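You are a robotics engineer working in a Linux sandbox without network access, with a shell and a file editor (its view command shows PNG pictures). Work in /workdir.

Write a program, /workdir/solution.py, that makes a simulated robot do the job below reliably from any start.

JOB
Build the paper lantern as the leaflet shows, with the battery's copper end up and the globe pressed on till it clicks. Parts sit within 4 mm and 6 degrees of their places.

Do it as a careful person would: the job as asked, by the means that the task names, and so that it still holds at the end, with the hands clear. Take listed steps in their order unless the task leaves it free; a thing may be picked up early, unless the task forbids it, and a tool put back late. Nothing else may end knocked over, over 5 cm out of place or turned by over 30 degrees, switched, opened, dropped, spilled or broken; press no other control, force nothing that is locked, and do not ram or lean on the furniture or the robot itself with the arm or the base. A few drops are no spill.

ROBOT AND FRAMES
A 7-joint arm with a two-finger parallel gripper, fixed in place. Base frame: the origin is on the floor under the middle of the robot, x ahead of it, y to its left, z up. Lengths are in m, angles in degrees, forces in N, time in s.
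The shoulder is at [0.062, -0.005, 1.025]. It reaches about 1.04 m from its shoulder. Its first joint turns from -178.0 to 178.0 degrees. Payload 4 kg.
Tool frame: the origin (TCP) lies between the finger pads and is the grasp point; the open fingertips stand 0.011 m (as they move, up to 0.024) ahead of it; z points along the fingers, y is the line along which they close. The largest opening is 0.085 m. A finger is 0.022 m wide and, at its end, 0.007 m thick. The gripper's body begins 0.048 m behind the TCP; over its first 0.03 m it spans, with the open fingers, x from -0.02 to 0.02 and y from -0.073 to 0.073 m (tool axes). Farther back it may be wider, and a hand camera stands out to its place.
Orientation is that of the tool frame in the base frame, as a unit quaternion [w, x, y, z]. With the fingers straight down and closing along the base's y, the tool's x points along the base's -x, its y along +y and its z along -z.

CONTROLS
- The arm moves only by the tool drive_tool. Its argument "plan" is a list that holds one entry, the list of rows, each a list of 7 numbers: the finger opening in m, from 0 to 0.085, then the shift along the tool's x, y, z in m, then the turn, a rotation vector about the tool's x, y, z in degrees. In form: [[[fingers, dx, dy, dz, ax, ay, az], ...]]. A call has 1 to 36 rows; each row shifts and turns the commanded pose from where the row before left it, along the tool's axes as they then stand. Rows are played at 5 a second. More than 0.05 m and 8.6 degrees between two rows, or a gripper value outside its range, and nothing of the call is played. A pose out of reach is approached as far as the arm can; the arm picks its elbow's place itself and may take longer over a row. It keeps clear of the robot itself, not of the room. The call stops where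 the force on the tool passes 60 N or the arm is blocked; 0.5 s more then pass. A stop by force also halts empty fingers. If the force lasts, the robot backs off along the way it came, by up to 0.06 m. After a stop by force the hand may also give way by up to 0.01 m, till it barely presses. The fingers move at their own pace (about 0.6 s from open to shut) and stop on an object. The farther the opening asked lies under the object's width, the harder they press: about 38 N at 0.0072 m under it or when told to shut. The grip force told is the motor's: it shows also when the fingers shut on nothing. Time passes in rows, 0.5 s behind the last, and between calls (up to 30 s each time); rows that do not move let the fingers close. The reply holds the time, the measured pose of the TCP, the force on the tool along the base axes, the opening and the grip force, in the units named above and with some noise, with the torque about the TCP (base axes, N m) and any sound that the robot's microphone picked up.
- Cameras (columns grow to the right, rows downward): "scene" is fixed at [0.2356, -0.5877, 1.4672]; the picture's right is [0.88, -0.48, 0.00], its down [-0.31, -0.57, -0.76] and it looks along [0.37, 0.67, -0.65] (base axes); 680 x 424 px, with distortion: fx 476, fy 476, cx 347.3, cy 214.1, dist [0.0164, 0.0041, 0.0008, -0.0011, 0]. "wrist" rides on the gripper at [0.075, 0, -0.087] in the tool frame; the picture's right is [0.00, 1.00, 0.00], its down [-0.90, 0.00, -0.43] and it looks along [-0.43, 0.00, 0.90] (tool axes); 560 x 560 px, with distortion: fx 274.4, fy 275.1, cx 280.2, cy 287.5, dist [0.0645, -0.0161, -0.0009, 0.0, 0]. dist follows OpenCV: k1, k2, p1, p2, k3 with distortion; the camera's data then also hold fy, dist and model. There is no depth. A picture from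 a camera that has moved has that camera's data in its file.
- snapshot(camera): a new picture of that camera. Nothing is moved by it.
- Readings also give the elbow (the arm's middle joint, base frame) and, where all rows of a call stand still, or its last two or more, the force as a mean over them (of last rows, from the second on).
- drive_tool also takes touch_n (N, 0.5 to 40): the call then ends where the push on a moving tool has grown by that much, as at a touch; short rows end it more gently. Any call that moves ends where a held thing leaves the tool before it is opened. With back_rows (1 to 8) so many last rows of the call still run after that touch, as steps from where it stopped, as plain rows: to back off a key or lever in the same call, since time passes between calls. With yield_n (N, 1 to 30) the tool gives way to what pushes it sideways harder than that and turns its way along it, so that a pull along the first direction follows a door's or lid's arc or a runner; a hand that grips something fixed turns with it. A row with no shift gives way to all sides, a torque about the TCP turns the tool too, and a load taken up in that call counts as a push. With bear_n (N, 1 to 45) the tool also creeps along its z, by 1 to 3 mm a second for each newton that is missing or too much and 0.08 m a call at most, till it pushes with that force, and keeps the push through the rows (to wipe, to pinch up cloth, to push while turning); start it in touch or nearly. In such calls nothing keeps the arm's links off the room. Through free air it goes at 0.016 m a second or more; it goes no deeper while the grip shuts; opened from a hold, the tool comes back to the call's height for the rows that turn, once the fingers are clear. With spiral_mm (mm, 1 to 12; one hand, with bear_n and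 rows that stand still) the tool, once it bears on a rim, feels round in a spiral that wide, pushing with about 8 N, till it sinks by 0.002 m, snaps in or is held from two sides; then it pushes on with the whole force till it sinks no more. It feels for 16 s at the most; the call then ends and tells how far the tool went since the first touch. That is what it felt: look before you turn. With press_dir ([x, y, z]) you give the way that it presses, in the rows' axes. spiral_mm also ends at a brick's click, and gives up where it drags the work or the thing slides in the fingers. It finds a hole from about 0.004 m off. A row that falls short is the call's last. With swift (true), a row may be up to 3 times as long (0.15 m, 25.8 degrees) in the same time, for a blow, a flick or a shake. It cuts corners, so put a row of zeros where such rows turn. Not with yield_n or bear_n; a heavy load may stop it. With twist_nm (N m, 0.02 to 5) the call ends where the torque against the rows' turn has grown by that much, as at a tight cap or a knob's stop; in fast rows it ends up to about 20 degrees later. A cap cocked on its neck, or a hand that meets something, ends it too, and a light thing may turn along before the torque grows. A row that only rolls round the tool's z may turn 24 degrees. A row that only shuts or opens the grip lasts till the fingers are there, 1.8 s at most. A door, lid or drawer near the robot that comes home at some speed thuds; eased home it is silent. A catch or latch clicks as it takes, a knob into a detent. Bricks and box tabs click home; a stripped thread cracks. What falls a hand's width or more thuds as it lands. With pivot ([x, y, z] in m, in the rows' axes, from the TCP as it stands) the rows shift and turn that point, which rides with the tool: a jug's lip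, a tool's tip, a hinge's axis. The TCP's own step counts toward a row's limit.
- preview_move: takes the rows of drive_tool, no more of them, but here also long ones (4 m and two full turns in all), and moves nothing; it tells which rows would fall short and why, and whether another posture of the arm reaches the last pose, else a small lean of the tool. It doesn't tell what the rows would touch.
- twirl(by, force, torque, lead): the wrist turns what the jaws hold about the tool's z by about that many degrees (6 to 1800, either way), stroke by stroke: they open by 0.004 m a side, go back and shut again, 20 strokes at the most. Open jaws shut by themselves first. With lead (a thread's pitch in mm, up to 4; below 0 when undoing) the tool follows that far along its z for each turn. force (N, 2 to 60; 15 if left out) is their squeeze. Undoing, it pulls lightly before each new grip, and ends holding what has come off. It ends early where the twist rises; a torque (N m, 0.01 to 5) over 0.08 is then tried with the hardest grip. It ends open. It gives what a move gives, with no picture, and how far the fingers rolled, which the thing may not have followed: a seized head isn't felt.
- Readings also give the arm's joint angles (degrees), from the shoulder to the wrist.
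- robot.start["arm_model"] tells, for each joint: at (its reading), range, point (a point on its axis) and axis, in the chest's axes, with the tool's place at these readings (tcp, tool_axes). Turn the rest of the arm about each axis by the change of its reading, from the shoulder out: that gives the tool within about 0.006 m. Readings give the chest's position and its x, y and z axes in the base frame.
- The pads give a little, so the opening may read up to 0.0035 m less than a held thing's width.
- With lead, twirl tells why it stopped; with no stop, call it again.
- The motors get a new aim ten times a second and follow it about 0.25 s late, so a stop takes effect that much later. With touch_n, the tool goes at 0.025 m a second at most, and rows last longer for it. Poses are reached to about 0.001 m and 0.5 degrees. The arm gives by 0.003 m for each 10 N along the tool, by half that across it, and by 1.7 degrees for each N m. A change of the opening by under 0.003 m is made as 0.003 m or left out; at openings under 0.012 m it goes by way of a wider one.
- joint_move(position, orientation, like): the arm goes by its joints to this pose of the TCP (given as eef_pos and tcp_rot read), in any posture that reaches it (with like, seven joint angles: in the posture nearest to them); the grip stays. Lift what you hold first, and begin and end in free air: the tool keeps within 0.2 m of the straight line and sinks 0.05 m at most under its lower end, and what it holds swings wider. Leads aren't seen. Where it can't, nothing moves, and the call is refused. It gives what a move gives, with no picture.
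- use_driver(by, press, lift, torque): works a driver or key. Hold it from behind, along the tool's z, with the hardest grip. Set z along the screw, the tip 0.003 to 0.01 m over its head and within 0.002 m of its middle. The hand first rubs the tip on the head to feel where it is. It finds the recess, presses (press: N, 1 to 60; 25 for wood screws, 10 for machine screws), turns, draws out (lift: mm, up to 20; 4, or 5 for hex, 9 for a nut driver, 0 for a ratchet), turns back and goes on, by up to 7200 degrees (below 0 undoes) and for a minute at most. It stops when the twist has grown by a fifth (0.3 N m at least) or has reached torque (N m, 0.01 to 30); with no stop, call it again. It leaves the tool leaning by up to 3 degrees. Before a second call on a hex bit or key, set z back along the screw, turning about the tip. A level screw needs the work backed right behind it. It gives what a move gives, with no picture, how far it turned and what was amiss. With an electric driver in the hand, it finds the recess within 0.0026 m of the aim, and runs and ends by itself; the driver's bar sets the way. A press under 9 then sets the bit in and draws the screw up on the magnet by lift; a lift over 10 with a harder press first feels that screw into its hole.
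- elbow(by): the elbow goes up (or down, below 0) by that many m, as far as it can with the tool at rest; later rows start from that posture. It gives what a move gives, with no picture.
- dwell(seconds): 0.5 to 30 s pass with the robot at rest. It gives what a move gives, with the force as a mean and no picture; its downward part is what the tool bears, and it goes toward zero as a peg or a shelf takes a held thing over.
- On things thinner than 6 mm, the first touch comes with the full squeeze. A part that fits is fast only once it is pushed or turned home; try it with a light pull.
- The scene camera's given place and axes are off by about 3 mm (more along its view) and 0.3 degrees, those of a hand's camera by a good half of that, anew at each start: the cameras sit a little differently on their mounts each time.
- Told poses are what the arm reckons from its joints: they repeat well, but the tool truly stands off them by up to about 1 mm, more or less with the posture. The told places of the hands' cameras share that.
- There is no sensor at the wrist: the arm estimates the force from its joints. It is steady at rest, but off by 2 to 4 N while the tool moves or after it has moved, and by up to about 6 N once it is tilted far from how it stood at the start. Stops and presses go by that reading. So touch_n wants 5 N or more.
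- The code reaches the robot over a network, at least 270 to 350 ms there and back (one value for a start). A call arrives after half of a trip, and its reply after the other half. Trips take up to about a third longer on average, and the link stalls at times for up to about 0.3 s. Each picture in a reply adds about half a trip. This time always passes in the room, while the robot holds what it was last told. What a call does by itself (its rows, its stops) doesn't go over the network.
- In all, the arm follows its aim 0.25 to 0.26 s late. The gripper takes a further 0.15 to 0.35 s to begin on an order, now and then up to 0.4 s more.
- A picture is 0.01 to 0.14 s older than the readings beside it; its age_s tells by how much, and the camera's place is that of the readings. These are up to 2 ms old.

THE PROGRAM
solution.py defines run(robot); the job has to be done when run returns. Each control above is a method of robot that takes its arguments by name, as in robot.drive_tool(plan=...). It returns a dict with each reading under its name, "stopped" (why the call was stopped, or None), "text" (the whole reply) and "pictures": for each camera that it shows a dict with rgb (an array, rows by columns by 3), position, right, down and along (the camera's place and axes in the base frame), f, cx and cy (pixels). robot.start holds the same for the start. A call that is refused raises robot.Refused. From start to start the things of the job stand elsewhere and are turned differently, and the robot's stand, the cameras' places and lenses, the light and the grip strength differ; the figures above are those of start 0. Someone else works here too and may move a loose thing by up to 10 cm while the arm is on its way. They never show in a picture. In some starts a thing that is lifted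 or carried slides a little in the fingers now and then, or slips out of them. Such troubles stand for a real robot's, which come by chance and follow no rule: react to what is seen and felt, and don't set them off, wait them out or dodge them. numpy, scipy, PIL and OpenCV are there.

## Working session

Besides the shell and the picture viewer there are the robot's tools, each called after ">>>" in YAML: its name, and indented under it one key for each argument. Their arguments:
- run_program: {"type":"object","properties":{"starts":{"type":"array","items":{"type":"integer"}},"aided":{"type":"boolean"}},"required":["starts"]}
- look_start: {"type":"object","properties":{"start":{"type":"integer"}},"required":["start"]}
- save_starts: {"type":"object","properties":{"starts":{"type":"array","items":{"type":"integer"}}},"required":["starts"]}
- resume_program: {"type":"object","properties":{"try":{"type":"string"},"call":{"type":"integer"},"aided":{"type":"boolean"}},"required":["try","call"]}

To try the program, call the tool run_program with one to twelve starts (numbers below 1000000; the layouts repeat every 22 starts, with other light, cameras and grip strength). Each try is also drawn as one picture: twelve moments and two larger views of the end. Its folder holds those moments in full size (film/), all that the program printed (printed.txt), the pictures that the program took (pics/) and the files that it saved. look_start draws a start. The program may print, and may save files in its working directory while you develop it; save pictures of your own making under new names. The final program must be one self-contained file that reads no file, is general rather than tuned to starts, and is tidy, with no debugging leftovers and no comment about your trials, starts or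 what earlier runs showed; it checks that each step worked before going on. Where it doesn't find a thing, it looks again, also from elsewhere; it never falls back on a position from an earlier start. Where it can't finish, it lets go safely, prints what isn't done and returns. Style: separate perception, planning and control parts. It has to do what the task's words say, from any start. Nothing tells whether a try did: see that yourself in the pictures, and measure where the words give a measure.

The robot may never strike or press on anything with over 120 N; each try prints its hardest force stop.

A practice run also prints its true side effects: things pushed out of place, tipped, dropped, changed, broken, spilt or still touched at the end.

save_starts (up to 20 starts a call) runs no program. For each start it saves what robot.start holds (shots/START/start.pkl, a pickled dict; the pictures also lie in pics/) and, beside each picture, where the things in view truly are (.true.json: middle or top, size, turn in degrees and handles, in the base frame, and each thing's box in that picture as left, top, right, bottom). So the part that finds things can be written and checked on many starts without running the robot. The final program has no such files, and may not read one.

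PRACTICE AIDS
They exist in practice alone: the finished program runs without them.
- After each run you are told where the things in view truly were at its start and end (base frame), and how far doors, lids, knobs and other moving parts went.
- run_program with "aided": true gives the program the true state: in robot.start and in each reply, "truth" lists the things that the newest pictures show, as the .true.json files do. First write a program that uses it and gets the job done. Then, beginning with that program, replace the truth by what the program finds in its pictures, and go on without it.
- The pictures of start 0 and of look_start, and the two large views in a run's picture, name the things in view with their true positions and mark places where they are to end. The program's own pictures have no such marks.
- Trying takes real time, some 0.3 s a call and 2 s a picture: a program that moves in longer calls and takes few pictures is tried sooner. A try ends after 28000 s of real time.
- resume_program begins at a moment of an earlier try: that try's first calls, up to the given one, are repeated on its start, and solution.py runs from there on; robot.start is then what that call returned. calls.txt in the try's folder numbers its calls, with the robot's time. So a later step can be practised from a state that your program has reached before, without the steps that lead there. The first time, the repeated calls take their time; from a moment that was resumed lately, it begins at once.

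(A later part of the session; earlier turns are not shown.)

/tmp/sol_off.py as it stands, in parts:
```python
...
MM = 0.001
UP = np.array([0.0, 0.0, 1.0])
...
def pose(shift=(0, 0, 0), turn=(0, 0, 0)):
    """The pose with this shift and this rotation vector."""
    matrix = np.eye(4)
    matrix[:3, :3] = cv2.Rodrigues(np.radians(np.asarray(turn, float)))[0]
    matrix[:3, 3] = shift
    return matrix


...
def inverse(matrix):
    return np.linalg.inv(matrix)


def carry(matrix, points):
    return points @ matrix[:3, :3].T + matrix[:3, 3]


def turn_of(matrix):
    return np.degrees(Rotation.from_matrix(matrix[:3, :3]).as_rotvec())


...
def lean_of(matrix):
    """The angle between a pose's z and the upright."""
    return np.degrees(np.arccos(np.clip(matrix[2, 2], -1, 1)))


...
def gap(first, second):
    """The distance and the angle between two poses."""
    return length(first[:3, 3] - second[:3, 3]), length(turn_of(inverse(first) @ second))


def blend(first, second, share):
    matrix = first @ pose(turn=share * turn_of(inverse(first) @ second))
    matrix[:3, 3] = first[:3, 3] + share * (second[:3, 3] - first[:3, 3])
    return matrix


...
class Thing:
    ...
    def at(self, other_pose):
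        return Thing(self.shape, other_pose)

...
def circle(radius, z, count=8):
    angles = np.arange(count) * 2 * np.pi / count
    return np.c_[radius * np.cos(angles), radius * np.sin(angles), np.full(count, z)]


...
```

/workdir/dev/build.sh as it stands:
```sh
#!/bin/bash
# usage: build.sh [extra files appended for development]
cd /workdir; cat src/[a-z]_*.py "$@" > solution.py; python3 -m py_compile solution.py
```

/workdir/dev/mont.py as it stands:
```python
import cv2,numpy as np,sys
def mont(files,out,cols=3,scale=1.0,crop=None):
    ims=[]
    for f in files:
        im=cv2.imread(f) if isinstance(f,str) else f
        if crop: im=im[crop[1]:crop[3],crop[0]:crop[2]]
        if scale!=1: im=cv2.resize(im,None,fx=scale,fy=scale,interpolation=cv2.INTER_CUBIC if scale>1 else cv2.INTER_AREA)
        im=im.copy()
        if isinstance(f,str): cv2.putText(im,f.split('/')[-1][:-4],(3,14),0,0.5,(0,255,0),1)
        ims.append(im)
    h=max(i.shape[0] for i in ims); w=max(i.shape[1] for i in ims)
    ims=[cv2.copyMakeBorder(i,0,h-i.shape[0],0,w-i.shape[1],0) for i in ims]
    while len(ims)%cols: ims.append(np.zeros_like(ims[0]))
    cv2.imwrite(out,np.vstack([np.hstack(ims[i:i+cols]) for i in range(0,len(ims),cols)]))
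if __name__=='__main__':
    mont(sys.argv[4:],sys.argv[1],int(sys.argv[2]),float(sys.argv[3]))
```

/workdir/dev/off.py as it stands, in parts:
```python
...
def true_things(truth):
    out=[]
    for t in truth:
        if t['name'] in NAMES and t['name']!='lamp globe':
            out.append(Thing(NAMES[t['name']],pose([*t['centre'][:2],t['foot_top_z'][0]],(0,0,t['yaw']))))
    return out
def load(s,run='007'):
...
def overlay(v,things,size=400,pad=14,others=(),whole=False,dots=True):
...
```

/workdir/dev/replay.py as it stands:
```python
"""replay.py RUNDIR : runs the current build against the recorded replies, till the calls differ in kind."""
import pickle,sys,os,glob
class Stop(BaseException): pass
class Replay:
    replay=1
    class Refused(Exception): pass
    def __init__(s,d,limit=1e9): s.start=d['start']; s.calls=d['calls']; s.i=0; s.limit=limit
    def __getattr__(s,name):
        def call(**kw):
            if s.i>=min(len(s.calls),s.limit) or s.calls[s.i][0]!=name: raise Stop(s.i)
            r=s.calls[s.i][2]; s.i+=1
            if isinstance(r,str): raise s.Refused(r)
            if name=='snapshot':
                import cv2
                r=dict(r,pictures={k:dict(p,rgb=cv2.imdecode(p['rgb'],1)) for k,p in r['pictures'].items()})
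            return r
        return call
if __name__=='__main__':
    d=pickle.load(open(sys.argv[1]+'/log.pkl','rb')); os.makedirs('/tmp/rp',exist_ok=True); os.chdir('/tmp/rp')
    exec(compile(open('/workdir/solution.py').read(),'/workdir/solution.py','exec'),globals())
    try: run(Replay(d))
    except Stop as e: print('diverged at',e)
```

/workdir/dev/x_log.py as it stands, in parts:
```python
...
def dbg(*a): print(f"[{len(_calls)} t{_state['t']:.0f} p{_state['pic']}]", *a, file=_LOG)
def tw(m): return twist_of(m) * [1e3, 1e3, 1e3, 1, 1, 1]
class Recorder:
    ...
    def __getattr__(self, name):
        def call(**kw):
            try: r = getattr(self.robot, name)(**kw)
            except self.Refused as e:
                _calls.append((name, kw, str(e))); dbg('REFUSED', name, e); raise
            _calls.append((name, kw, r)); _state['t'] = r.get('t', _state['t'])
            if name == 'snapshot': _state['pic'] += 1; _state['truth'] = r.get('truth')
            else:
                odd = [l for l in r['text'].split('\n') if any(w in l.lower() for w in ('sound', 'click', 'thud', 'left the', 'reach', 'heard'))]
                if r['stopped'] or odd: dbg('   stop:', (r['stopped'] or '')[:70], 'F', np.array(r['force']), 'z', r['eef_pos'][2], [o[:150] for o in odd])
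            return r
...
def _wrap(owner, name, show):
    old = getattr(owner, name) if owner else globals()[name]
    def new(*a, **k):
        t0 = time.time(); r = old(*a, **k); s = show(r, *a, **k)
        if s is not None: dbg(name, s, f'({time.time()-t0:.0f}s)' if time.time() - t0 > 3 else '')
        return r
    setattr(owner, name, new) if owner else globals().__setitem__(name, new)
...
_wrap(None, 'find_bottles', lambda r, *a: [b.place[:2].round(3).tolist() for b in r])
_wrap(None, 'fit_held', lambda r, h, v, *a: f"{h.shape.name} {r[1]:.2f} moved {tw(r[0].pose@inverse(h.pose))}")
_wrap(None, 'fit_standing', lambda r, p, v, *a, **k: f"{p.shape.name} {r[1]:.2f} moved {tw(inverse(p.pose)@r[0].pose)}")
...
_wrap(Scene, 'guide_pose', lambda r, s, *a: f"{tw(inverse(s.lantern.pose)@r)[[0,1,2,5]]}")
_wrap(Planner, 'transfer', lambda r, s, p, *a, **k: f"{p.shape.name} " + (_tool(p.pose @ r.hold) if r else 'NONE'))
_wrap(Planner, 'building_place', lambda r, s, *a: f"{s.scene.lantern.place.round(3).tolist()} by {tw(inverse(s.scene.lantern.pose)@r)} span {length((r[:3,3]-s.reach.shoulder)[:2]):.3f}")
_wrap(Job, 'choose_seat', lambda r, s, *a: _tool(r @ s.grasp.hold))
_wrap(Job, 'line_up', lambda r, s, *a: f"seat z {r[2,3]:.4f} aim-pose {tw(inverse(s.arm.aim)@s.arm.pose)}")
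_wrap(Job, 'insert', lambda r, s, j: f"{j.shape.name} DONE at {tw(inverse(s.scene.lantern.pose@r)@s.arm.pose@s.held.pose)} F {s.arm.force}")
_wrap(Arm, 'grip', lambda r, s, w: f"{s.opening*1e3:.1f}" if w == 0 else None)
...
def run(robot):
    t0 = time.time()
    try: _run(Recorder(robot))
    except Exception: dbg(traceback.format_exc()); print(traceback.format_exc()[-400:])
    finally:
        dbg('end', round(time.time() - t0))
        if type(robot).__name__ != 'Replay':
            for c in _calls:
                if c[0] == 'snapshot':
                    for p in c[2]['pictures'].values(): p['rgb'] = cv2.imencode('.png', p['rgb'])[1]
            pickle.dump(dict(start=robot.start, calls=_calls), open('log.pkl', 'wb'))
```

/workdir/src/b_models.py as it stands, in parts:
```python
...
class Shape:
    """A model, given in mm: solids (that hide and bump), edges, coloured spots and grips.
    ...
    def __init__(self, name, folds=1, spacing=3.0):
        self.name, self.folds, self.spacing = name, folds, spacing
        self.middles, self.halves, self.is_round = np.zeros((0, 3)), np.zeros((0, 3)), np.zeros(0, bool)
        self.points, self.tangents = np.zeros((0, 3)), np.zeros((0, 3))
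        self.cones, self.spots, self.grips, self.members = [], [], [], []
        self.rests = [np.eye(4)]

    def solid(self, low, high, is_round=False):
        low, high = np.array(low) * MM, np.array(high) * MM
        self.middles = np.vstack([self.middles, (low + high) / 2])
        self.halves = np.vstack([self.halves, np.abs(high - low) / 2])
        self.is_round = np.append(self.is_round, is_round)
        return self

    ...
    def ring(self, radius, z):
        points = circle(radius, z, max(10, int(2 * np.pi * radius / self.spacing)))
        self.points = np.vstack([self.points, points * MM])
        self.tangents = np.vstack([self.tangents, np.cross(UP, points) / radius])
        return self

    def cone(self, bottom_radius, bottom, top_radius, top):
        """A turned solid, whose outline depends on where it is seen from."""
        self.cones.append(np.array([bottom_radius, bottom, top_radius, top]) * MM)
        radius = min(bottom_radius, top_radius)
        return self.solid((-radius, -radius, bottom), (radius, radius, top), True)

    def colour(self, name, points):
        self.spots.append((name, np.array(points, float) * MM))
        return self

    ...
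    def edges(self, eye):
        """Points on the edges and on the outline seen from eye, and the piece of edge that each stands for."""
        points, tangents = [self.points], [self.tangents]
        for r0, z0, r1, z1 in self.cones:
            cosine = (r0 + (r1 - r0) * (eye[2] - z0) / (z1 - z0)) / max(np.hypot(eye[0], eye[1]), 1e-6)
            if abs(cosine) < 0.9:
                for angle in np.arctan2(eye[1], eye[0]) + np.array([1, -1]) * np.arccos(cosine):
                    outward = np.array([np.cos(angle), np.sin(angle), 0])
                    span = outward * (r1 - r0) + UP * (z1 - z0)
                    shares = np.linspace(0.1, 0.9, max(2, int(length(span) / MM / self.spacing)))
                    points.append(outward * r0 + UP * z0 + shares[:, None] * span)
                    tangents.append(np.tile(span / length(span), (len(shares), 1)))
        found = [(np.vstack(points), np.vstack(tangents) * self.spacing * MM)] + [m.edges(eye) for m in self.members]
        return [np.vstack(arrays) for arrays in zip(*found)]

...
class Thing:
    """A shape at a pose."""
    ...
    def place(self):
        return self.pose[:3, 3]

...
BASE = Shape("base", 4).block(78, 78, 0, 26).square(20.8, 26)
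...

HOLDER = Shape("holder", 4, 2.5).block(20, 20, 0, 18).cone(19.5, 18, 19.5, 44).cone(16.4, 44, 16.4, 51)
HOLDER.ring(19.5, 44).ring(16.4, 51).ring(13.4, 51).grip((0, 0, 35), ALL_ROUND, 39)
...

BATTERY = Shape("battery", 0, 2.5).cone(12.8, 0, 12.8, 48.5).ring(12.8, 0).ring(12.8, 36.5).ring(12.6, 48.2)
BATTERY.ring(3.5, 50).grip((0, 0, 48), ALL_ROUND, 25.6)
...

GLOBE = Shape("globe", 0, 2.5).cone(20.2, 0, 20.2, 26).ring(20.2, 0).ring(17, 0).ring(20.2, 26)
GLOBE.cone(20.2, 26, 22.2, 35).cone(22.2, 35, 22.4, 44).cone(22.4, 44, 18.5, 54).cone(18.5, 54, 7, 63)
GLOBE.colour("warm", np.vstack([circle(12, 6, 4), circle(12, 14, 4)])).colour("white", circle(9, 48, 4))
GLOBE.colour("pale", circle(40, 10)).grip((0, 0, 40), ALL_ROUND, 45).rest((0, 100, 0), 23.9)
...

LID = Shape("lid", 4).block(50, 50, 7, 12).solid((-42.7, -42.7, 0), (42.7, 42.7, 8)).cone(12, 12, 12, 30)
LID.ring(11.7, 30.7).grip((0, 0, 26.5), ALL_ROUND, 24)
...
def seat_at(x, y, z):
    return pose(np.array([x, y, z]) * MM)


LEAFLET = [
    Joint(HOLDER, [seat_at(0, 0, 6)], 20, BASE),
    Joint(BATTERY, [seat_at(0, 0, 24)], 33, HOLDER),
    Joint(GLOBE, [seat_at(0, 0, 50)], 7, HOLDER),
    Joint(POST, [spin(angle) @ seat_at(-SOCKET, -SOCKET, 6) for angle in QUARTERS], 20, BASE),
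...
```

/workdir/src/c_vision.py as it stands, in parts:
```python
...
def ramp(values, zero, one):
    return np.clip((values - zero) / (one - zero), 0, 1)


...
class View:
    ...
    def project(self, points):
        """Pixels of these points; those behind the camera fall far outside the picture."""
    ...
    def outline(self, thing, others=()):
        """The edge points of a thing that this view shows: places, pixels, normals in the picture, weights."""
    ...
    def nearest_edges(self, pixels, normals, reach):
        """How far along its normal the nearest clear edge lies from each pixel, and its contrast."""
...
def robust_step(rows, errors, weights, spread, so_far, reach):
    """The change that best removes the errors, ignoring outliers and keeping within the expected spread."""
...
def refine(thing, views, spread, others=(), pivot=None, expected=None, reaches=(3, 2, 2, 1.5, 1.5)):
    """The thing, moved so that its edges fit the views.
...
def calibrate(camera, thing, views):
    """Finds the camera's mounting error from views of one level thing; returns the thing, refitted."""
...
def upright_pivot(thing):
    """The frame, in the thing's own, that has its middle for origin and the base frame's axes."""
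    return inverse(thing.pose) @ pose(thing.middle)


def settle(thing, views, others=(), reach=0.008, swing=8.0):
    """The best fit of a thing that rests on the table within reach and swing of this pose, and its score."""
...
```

```bash
cd /workdir && cat > dev/x_log_head.txt <<'E'
E
python3 - <<'E'
s=open('/workdir/dev/x_log.py').read()
i=s.index("_wrap(None, 'fit_held'"); j=s.index("_wrap(Planner, 'transfer'")
s=s[:i]+'''def _ov(tag, v, things, others=(), size=450, pad=16):
    uv = np.vstack([v.outline(t, others)[1] for t in things])
    if not len(uv): return
    c = (uv.min(0) + uv.max(0)) / 2; h = (uv.max(0) - uv.min(0)).max() / 2 + pad
    k = size / (2 * h); M = np.array([[k, 0, -k * (c[0] - h)], [0, k, -k * (c[1] - h)]])
    im = cv2.warpAffine(v.image.astype(np.uint8)[..., ::-1].copy(), M, (size, size), flags=cv2.INTER_CUBIC)
    for p in uv @ M[:, :2].T + M[:, 2]: cv2.circle(im, tuple((p * 16).astype(int).tolist()), 14, (0, 255, 0), -1, cv2.LINE_AA, 4)
    cv2.imwrite(f"ov_{_state['pic']:03d}_{tag.replace(' ','')}.jpg", im)
def _m(m): return ' '.join(f'{x:.1f}' for x in tw(m))
def _fit(tag, r, p, v, others=(), world=None):
    _ov(tag + p.shape.name, v[-1], [world or r[0]], others)
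    d = gap(p.pose, r[0].pose); _state.setdefault('scores', {}).setdefault(tag + p.shape.name, []).append(round(float(r[1]), 2))
    if d[0] > 0.0012 or d[1] > 1.2 or r[1] < 0.5: return f"{p.shape.name} {r[1]:.2f} moved {_m(inverse(p.pose)@r[0].pose)}"
_wrap(None, 'fit_held', lambda r, h, v, *a: _fit('held', r, h, [v], (), r[0].at(v.tool @ r[0].pose)))
_wrap(None, 'fit_standing', lambda r, p, v, o, *a, **k: _fit('', r, p, v, o) if len(v) < 5 else None)
_wrap(None, 'settle', lambda r, p, v, o=(), *a, **k: _fit('', r, p, v, o) if sys._getframe(2).f_code.co_name != 'search' else None)
_wrap(Scene, 'guide_pose', lambda r, s, *a: _m(inverse(s.lantern.pose)@r) if gap(s.lantern.pose, r)[0] > 0.0007 else None)
'''+s[j:]
s=s.replace("_wrap(Job, 'line_up', lambda r, s, *a: f\"seat z {r[2,3]:.4f} aim-pose {tw(inverse(s.arm.aim)@s.arm.pose)}\")\n","")
s=s.replace("(r['stopped'] or '')[:70], 'F', np.array(r['force']), 'z', r['eef_pos'][2], [o[:150] for o in odd])","(r['stopped'] or '').replace('the force on the tool changed by as much as was asked','touch')[11:60], 'z', r['eef_pos'][2], *[o[:150] for o in odd])")
s=s.replace("dbg('end', round(time.time() - t0))","dbg('end', round(time.time() - t0), {k: min(v) for k, v in _state.get('scores', {}).items()})")
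open('/workdir/dev/x_log.py','w').write(s)
E
rm dev/x_log_head.txt; dev/build.sh dev/x_log.py; OMP_NUM_THREADS=1 python3 dev/replay.py runs/010_start22; cd /tmp/rp; python3 /workdir/dev/mont.py /tmp/a.png 4 1 ov_013_held* ov_018_held* ov_020_base* ov_023* ov_024* ov_025* ov_026* ov_030* ov_031* ov_032_h* ov_034_h* ov_034_b*
```

```text
Not done: the globe does not go in
```

View /tmp/a.png

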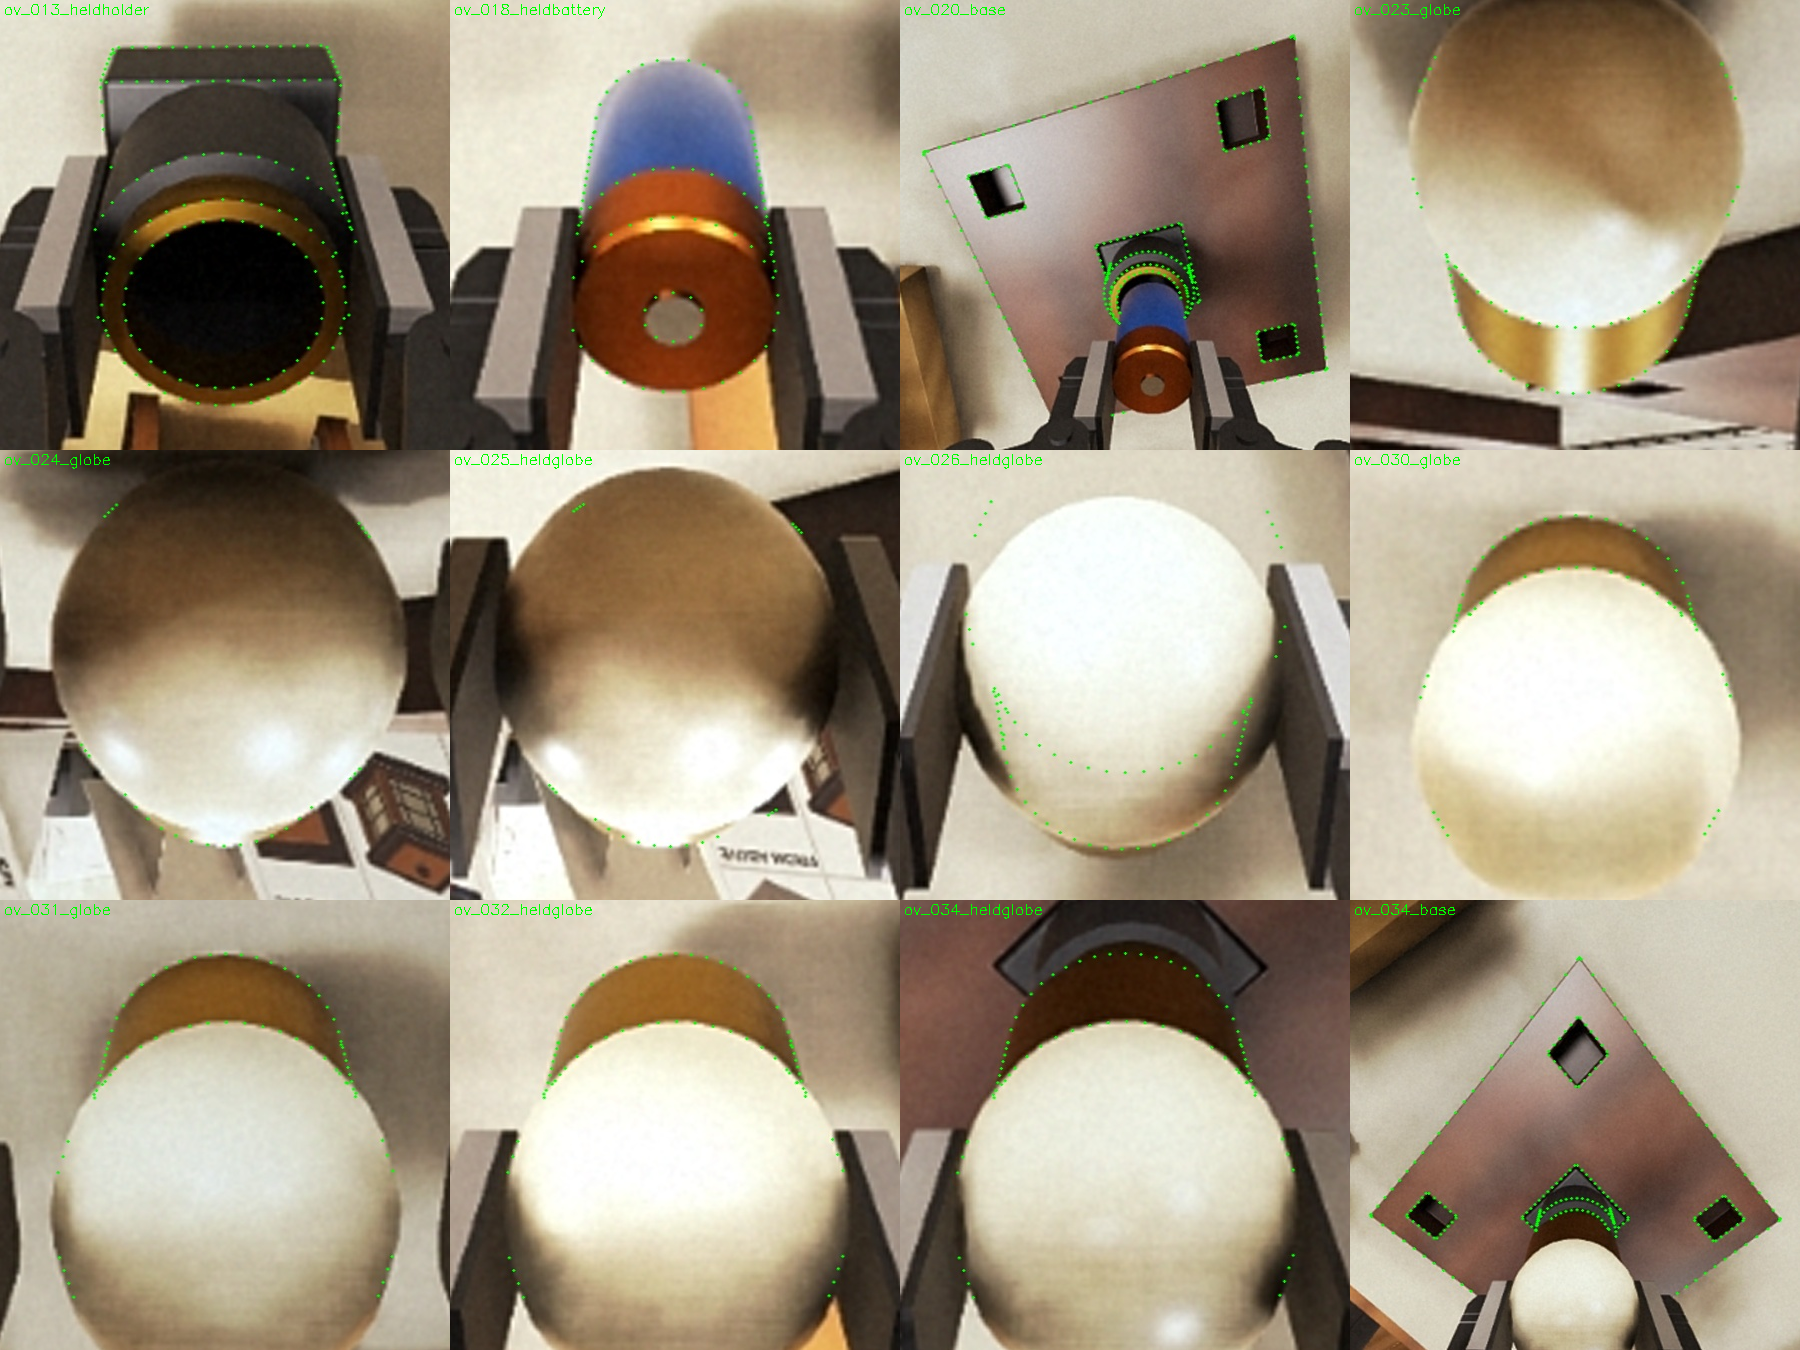

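```bash
cd /workdir && python3 - <<'E'
s=open('src/b_models.py').read()
s=s.replace("self.cones, self.spots, self.grips, self.members = [], [], [], []","self.tubes, self.domes, self.spots, self.grips, self.members = [], [], [], [], []")
i=s.index('    def cone('); j=s.index('    def colour(')
s=s[:i]+'''    def tube(self, radius, bottom, top):
        """A cylinder, whose outline depends on where it is seen from."""
        self.tubes.append(np.array([radius, bottom, top]) * MM)
        return self.solid((-radius, -radius, bottom), (radius, radius, top), True)

    def dome(self, radius, bottom, widest, top):
        """An ellipsoid, cut off at the bottom."""
        self.domes.append(np.array([radius, bottom, widest, top]) * MM)
        for share in (0.3, 0.6, 0.8, 0.95):
            inner, height = radius * np.sqrt(1 - share ** 2), share * (top - widest)
            self.solid((-inner, -inner, max(bottom, widest - height)), (inner, inner, widest + height), True)
        return self

'''+s[j:]
i=s.index('        for r0, z0, r1, z1 in self.cones'); j=s.index('        found = [(np.vstack(points)')
s=s[:i]+'''        for radius, bottom, top in self.tubes:
            cosine = radius / max(np.hypot(eye[0], eye[1]), radius)
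            heights = np.linspace(bottom + MM, top - MM, max(2, int((top - bottom) / MM / self.spacing)))
            for angle in np.arctan2(eye[1], eye[0]) + np.array([1, -1]) * np.arccos(cosine):
                points.append(radius * np.array([np.cos(angle), np.sin(angle), 0]) + heights[:, None] * UP)
                tangents.append(np.tile(UP, (len(heights), 1)))
        for radius, bottom, widest, top in self.domes:
            axes = np.array([radius, radius, top - widest])
            sight = (eye - UP * widest) / axes
            plane = np.linalg.svd(sight[None])[2][[1, 2, 0]]
            spokes = circle(np.sqrt(max(1 - 1 / (sight @ sight), 0.01)), 0, 48) @ plane
            rim = (spokes + sight / (sight @ sight)) * axes + UP * widest
            points.append(rim[rim[:, 2] > bottom])
            tangents.append(np.cross(plane[2], spokes)[rim[:, 2] > bottom] * axes / radius)
'''+s[j:]
s=s.replace(".cone(19.5, 18, 19.5, 44).cone(16.4, 44, 16.4, 51)",".tube(19.5, 18, 44).tube(16.4, 44, 51)").replace(".cone(12.8, 0, 12.8, 48.5)",".tube(12.8, 0, 48.5)").replace(".cone(12, 12, 12, 30)",".tube(12, 12, 30)")
s=s.replace('''GLOBE = Shape("globe", 0, 2.5).cone(20.2, 0, 20.2, 26).ring(20.2, 0).ring(17, 0).ring(20.2, 26)
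GLOBE.cone(20.2, 26, 22.2, 35).cone(22.2, 35, 22.4, 44).cone(22.4, 44, 18.5, 54).cone(18.5, 54, 7, 63)
''','''GLOBE = Shape("globe", 0, 2.5).tube(20.2, 0, 26).dome(22.5, 26, 38, 63).ring(20.2, 0).ring(17, 0).ring(20.2, 26)
''')
s=s.replace("seat_at(0, 0, 6)], 20, BASE","seat_at(0, 0, 8)], 18, BASE").replace("seat_at(0, 0, 24)], 33","seat_at(0, 0, 26)], 33").replace("seat_at(0, 0, 50)], 7","seat_at(0, 0, 52)], 7")
open('src/b_models.py','w').write(s)
E
cat > dev/t9.py <<'E'
exec(open('/workdir/dev/off.py').read())
def mk(p): return Shape("globe",0,2.5).tube(p[3],0,p[4]).dome(p[0],p[4],p[1],p[2]).ring(p[3],0).ring(p[5],0).ring(p[3],p[4])
sets=[]
for s in (22,23,24,25,27,28,29,30,31,32):
    cam,views,truth,d=load(s); T={t['name']:t for t in truth}
    b=calibrate(cam,[t for t in true_things(truth) if t.shape is BASE][0],views)
    c=T['lamp globe']['centre']; g=Thing(GLOBE,pose([c[0],c[1],b.place[2]])@GLOBE.rests[1])
    g,sc=settle(g,views,(),0.006,180)
    sets.append([views,g])
p=np.array([22.5,38,63,20.2,26,17])
from scipy.optimize import least_squares
for it in range(4):
    obs=[]
    for S in sets:
        views,g=S; g=Thing(mk(p),g.pose); g=refine(g,views,(3,3,3,5,5,5),(),upright_pivot(g)); S[1]=g
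        for v in views:
            P,px,n,w=v.outline(g)
            if len(P)<10: continue
            e,c=v.nearest_edges(px,n,2); obs.append((v,g,px+e[:,None]*n,n,w*ramp(c,2.5,10),carry(inverse(g.pose),P)*1e3))
    # linear model of each point's motion with the parameters
    A=[];E=[];W=[]
    for v,g,tp,n,w,L in obs:
        r=np.hypot(L[:,0],L[:,1]); rad=np.c_[L[:,:2]/r[:,None],0*r]; dome=L[:,2]>p[4]+1e-3; inner=r<p[5]+.1
        D=np.zeros((len(L),6,3)); u=(L[:,2]-p[1])/(p[2]-p[1])
        D[dome,0]=(rad*(r/p[0])[:,None])[dome]; D[dome,1,2]=(1-u)[dome]; D[dome,2,2]=u[dome]
        D[~dome&~inner,3]=rad[~dome&~inner]; D[np.abs(L[:,2]-p[4])<1e-3,4,2]=1; D[~dome&inner,5]=rad[~dome&inner]
        P=carry(g.pose,L/1e3); px=v.project(P)
        A.append(((v.project(P[:,None]+D@g.pose[:3,:3].T*2e-4)-px[:,None])*n[:,None]).sum(2)/0.2); E.append(((tp-px)*n).sum(1)); W.append(w)
    A,E,W=map(np.concatenate,(A,E,W)); p=p+robust_step(A,E,W,np.ones(6)*3,np.zeros(6),2)
    print(p,np.median(np.abs(E)),np.mean([lean_of(S[1].pose) for S in sets]),np.mean([S[1].place[2] for S in sets]))
mont([overlay(v,[g],400) for views,g in sets[:3] for v in views[3:]],'/tmp/a.png',4)
E
python3 dev/t9.py
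```

```text
[22.78  38.617 63.412 20.27  25.949 16.831] 0.2742650579885338 98.95714065933063 0.7681668503194709
[22.807 38.696 63.615 20.272 25.935 16.788] 0.24073106008962208 99.35412058283106 0.768222607814868
[22.815 38.722 63.688 20.267 25.937 16.771] 0.23716962311089448 99.51099165073194 0.7682615402703841
[22.817 38.742 63.712 20.263 25.941 16.764] 0.23643812507835898 99.55511485841618 0.7682770106359442
```

View /tmp/a.png

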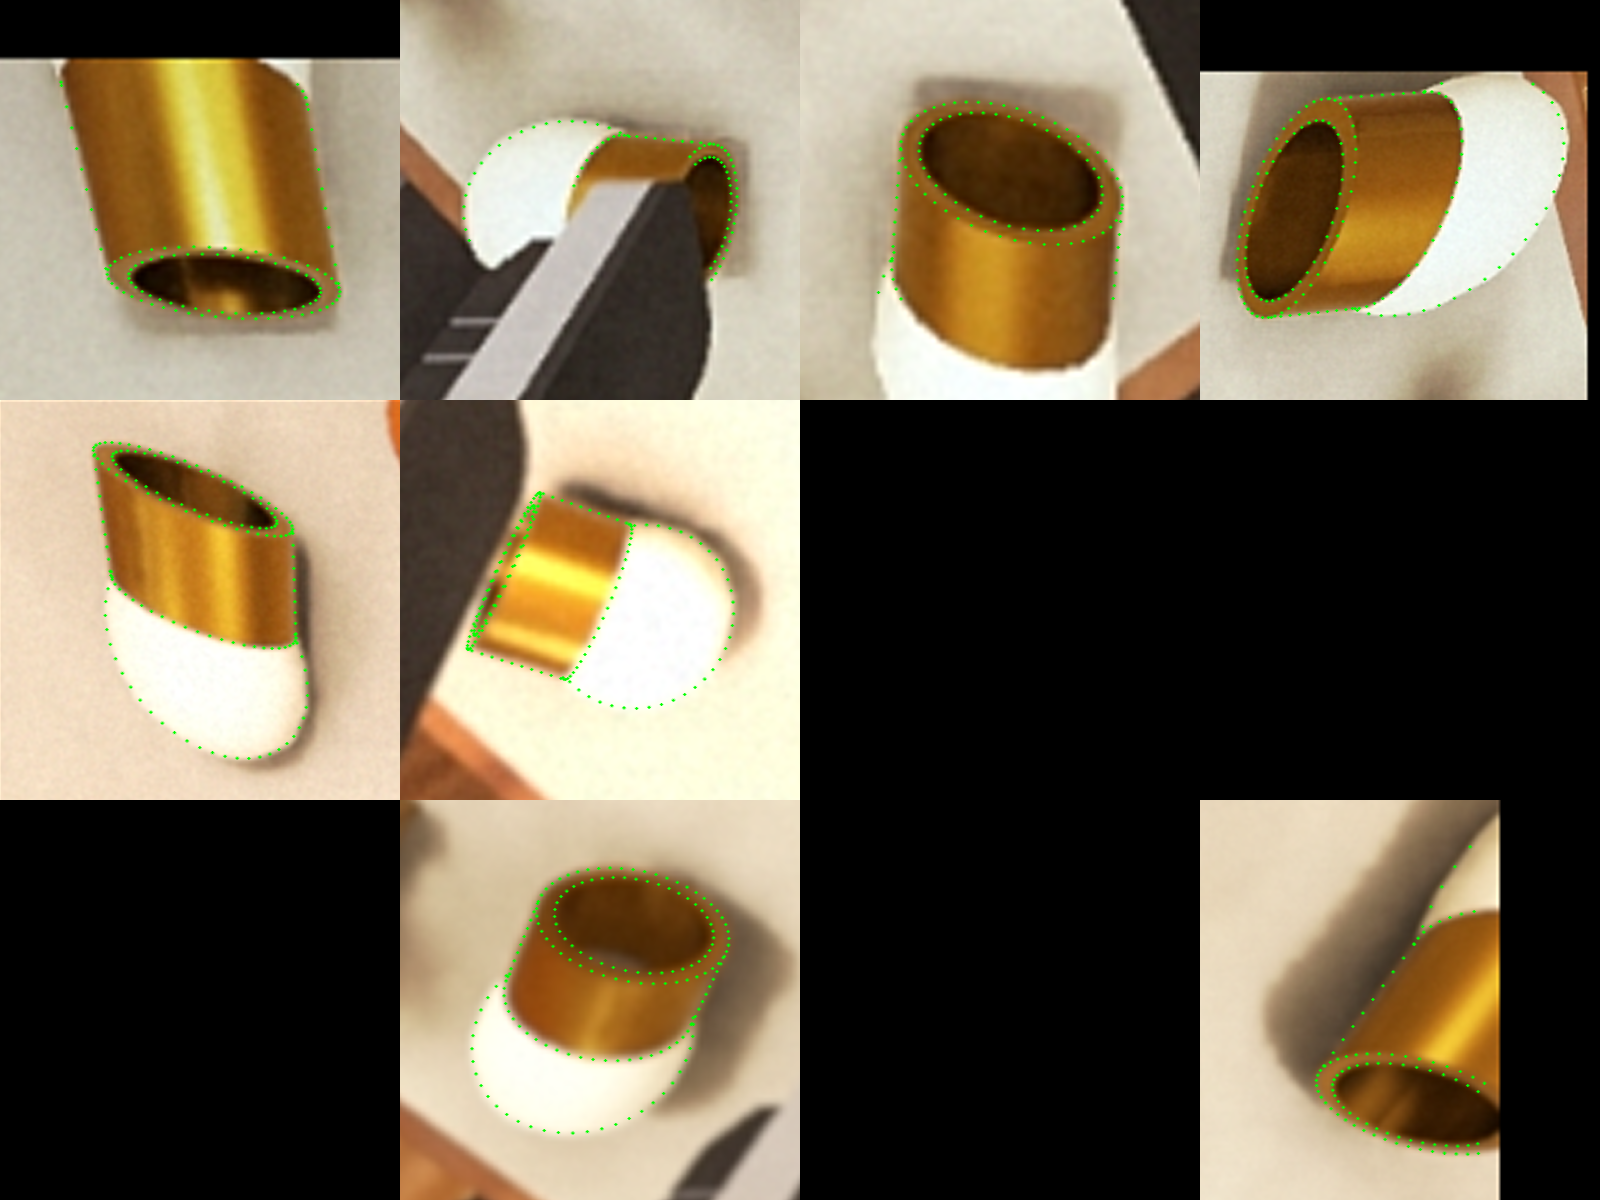

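```bash
cd /workdir && sed -i 's/tube(20.2, 0, 26).dome(22.5, 26, 38, 63).ring(20.2, 0).ring(17, 0).ring(20.2, 26)/tube(20.25, 0, 26).dome(22.6, 26, 38.6, 63.4).ring(20.25, 0).ring(16.8, 0).ring(20.25, 26)/' src/b_models.py && cat > dev/t10.py <<'E'
exec(open('/workdir/dev/off.py').read())
d=pickle.load(open(sys.argv[1]+'/log.pkl','rb'))
def P(r):
    w,x,y,z=r['tcp_rot']; return pose(r['eef_pos'],np.degrees(Rotation.from_quat([x,y,z,w]).as_rotvec()))
aim=None
for i,(n,kw,r) in enumerate(d['calls'][:int(sys.argv[2])]):
    if n=='joint_move': aim=P(dict(eef_pos=kw['position'],tcp_rot=kw['orientation']))
    elif n=='drive_tool':
        rows=kw['plan'][0]; seq=[aim]
        for row in rows: seq.append(seq[-1]@pose(row[1:4],row[4:]))
        aim=seq[-1]
        if r['stopped']:
            print(r['text'][:700]); aim=min([blend(a,b,s) for a,b in zip(seq,seq[1:]) for s in np.linspace(0,1,9)],key=lambda o:np.dot(gap(o,P(r)),(1,.002)))
    else: continue
    rest=next((k for k,row in enumerate(kw['plan'][0][::-1]) if np.abs(row[1:]).max()>1e-6),99) if n=='drive_tool' else 0
    if rest>=2: print(i+1,rest,np.round((P(r)[:3,3]-aim[:3,3])*1e3,1),np.round(turn_of(P(r)@inverse(aim)),2),np.round(aim[:3,3],3),np.round(r['joint angles'][2:4]))
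E
python3 dev/t10.py runs/010_start22 60
```

```text
2 99 [0.2 0.2 0.1] [ 0.11 -0.12  0.12] [0.43 0.33 1.12] [-3. 72.]
4 3 [-0.2 -0.1  0. ] [-0.02  0.01 -0.16] [0.56 0.26 1.08] [-2. 81.]
6 3 [-0.4 -0.1 -0.2] [ 0.02  0.1  -0.11] [0.58 0.04 1.08] [10. 89.]
8 3 [-0.3  0.1 -0.1] [-0.03 -0.03  0.09] [ 0.54 -0.18  1.08] [21. 88.]
10 3 [-0.1 -0.4 -0.3] [ 0.25  0.04 -0.1 ] [ 0.38 -0.18  1.12] [22. 92.]
12 3 [-0.5  0.4  0.6] [ 0.12 -0.04 -0.22] [0.38 0.05 1.12] [-1. 95.]
15 4 [-0.4  0.1 -0.6] [0.11 0.1  0.03] [0.676 0.037 0.95 ] [20. 65.]
17 4 [-0.2 -0.1 -0.3] [ 0.19  0.22 -0.1 ] [0.676 0.037 0.96 ] [13. 78.]
19 4 [-0.2 -0.3 -0.6] [ 0.06  0.22 -0.01] [0.676 0.037 0.98 ] [-23.  60.]
21 4 [-0.3 -0.5 -0.9] [0.04 0.17 0.13] [0.676 0.037 1.   ] [-36.  57.]
23 99 [-0.3 -0.5 -0.8] [0.05 0.17 0.03] [0.676 0.037 1.   ] [-36.  57.]
24 3 [-0.9 -0.4 -0.9] [-0.12  0.07 -0.21] [0.748 0.217 0.826] [-15.  34.]
27 2 [-0.5 -1.  -0.7] [-0.15  0.07  0.01] [0.747 0.217 0.786] [-15.  36.]
29 99 [-0.4 -0.9 -0.6] [-0.15  0.07  0.01] [0.747 0.217 0.786] [-15.  36.]
30 2 [-0.5 -1.  -0.1] [-0.15  0.07  0.01] [0.747 0.217 0.816] [-15.  34.]
32 3 [-0.6 -0.1  0.1] [-0.22  0.18 -0.1 ] [0.676 0.039 0.829] [-18.  71.]
34 3 [-0.7 -0.5 -0.5] [-0.27  0.09 -0.13] [0.675 0.039 0.815] [-17.  72.]
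36 3 [-0.7 -0.4 -0.4] [-0.25  0.04 -0.09] [0.675 0.039 0.815] [-17.  72.]
38 2 [-1.  -0.2 -0.6] [-0.13 -0.07 -0.09] [0.675 0.039 0.805] [-17.  72.]
t: 104.6
eef_pos: [0.6743, 0.0386, 0.7931]
tcp_rot: [-0.001, 0.996, 0.073, 0.043]
force: [-0.9, -1.9, 0.0]
moment: [0.39, -0.24, -0.08]
opening: 0.0372
grasp_force: 31.6
joint angles: [-5.0, 53.6, -16.6, 72.6, 17.1, 51.2, -6.5]
elbow: [0.3959, -0.0352, 1.276]
joints allow a turn about the tool's z of: [210.0, -210.0]
chest position: [-0.0, -0.0001, 1.0247]
chest axes: [[1.0, 0.0, 0.0], [0.0, 1.0, 0.0], [0.0, 0.0, 1.0]]
stopped in row 9: the force on the tool changed by as much as was asked; the commanded pose now lies on the row's line, as far along as the tool got
41 99 [-0.7 -0.4 -0.1] [-0.25  0.04 -0.09] [0.675 0.039 0.793] [-17.  73.]
42 2 [-0.5 -0.5  0. ] [-0.14  0.05 -0.09] [0.675 0.039 0.833] [-17.  71.]
43 99 [-0.6 -0.5 -0.1] [-0.14  0.05 -0.09] [0.675 0.039 0.833] [-17.  71.]
44 3 [-1.2 -0.5 -0. ] [0.11 0.   0.35] [ 0.635 -0.118  0.84 ] [-16.  71.]
47 2 [-1.1 -0.9 -0.2] [ 0.11 -0.    0.35] [ 0.635 -0.118  0.8  ] [-15.  73.]
49 99 [-1.  -0.7  0.1] [ 0.11 -0.   -0.34] [ 0.635 -0.118  0.8  ] [-15.  73.]
50 2 [-1.3 -0.2  0.3] [ 0.11 -0.   -0.23] [ 0.635 -0.118  0.83 ] [-15.  72.]
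52 3 [-1.1 -0.5 -0.2] [0.01 0.3  0.04] [0.675 0.039 0.875] [-14.  62.]
54 3 [-1.2 -1.  -0.1] [ 0.02  0.51 -0.21] [0.674 0.039 0.861] [-14.  63.]
56 3 [-1.3 -1.2 -0.2] [ 0.05  0.56 -0.11] [0.674 0.039 0.861] [-14.  63.]
t: 139.0
eef_pos: [0.6729, 0.0384, 0.8589]
tcp_rot: [-0.002, 0.998, -0.054, 0.01]
force: [0.1, -0.7, 0.0]
moment: [0.28, -0.08, -0.06]
opening: 0.0252
grasp_force: 31.7
joint angles: [-3.1, 50.8, -14.2, 63.9, 12.0, 65.5, -17.0]
elbow: [0.3841, -0.0229, 1.2919]
joints allow a turn about the tool's z of: [190.0, -220.0]
chest position: [-0.0, -0.0001, 1.0247]
chest axes: [[1.0, 0.0, 0.0], [0.0, 1.0, 0.0], [0.0, 0.0, 1.0]]
stopped in row 8: the force on the tool changed by as much as was asked; the commanded pose now lies on the row's line, as far along as the tool got
58 2 [-0.9 -0.7  0. ] [ 0.02  0.1  -0.12] [0.674 0.039 0.859] [-14.  64.]
59 3 [-1.  -0.7 -0.5] [ 0.02  0.1  -0.12] [0.674 0.039 0.861] [-14.  64.]
```

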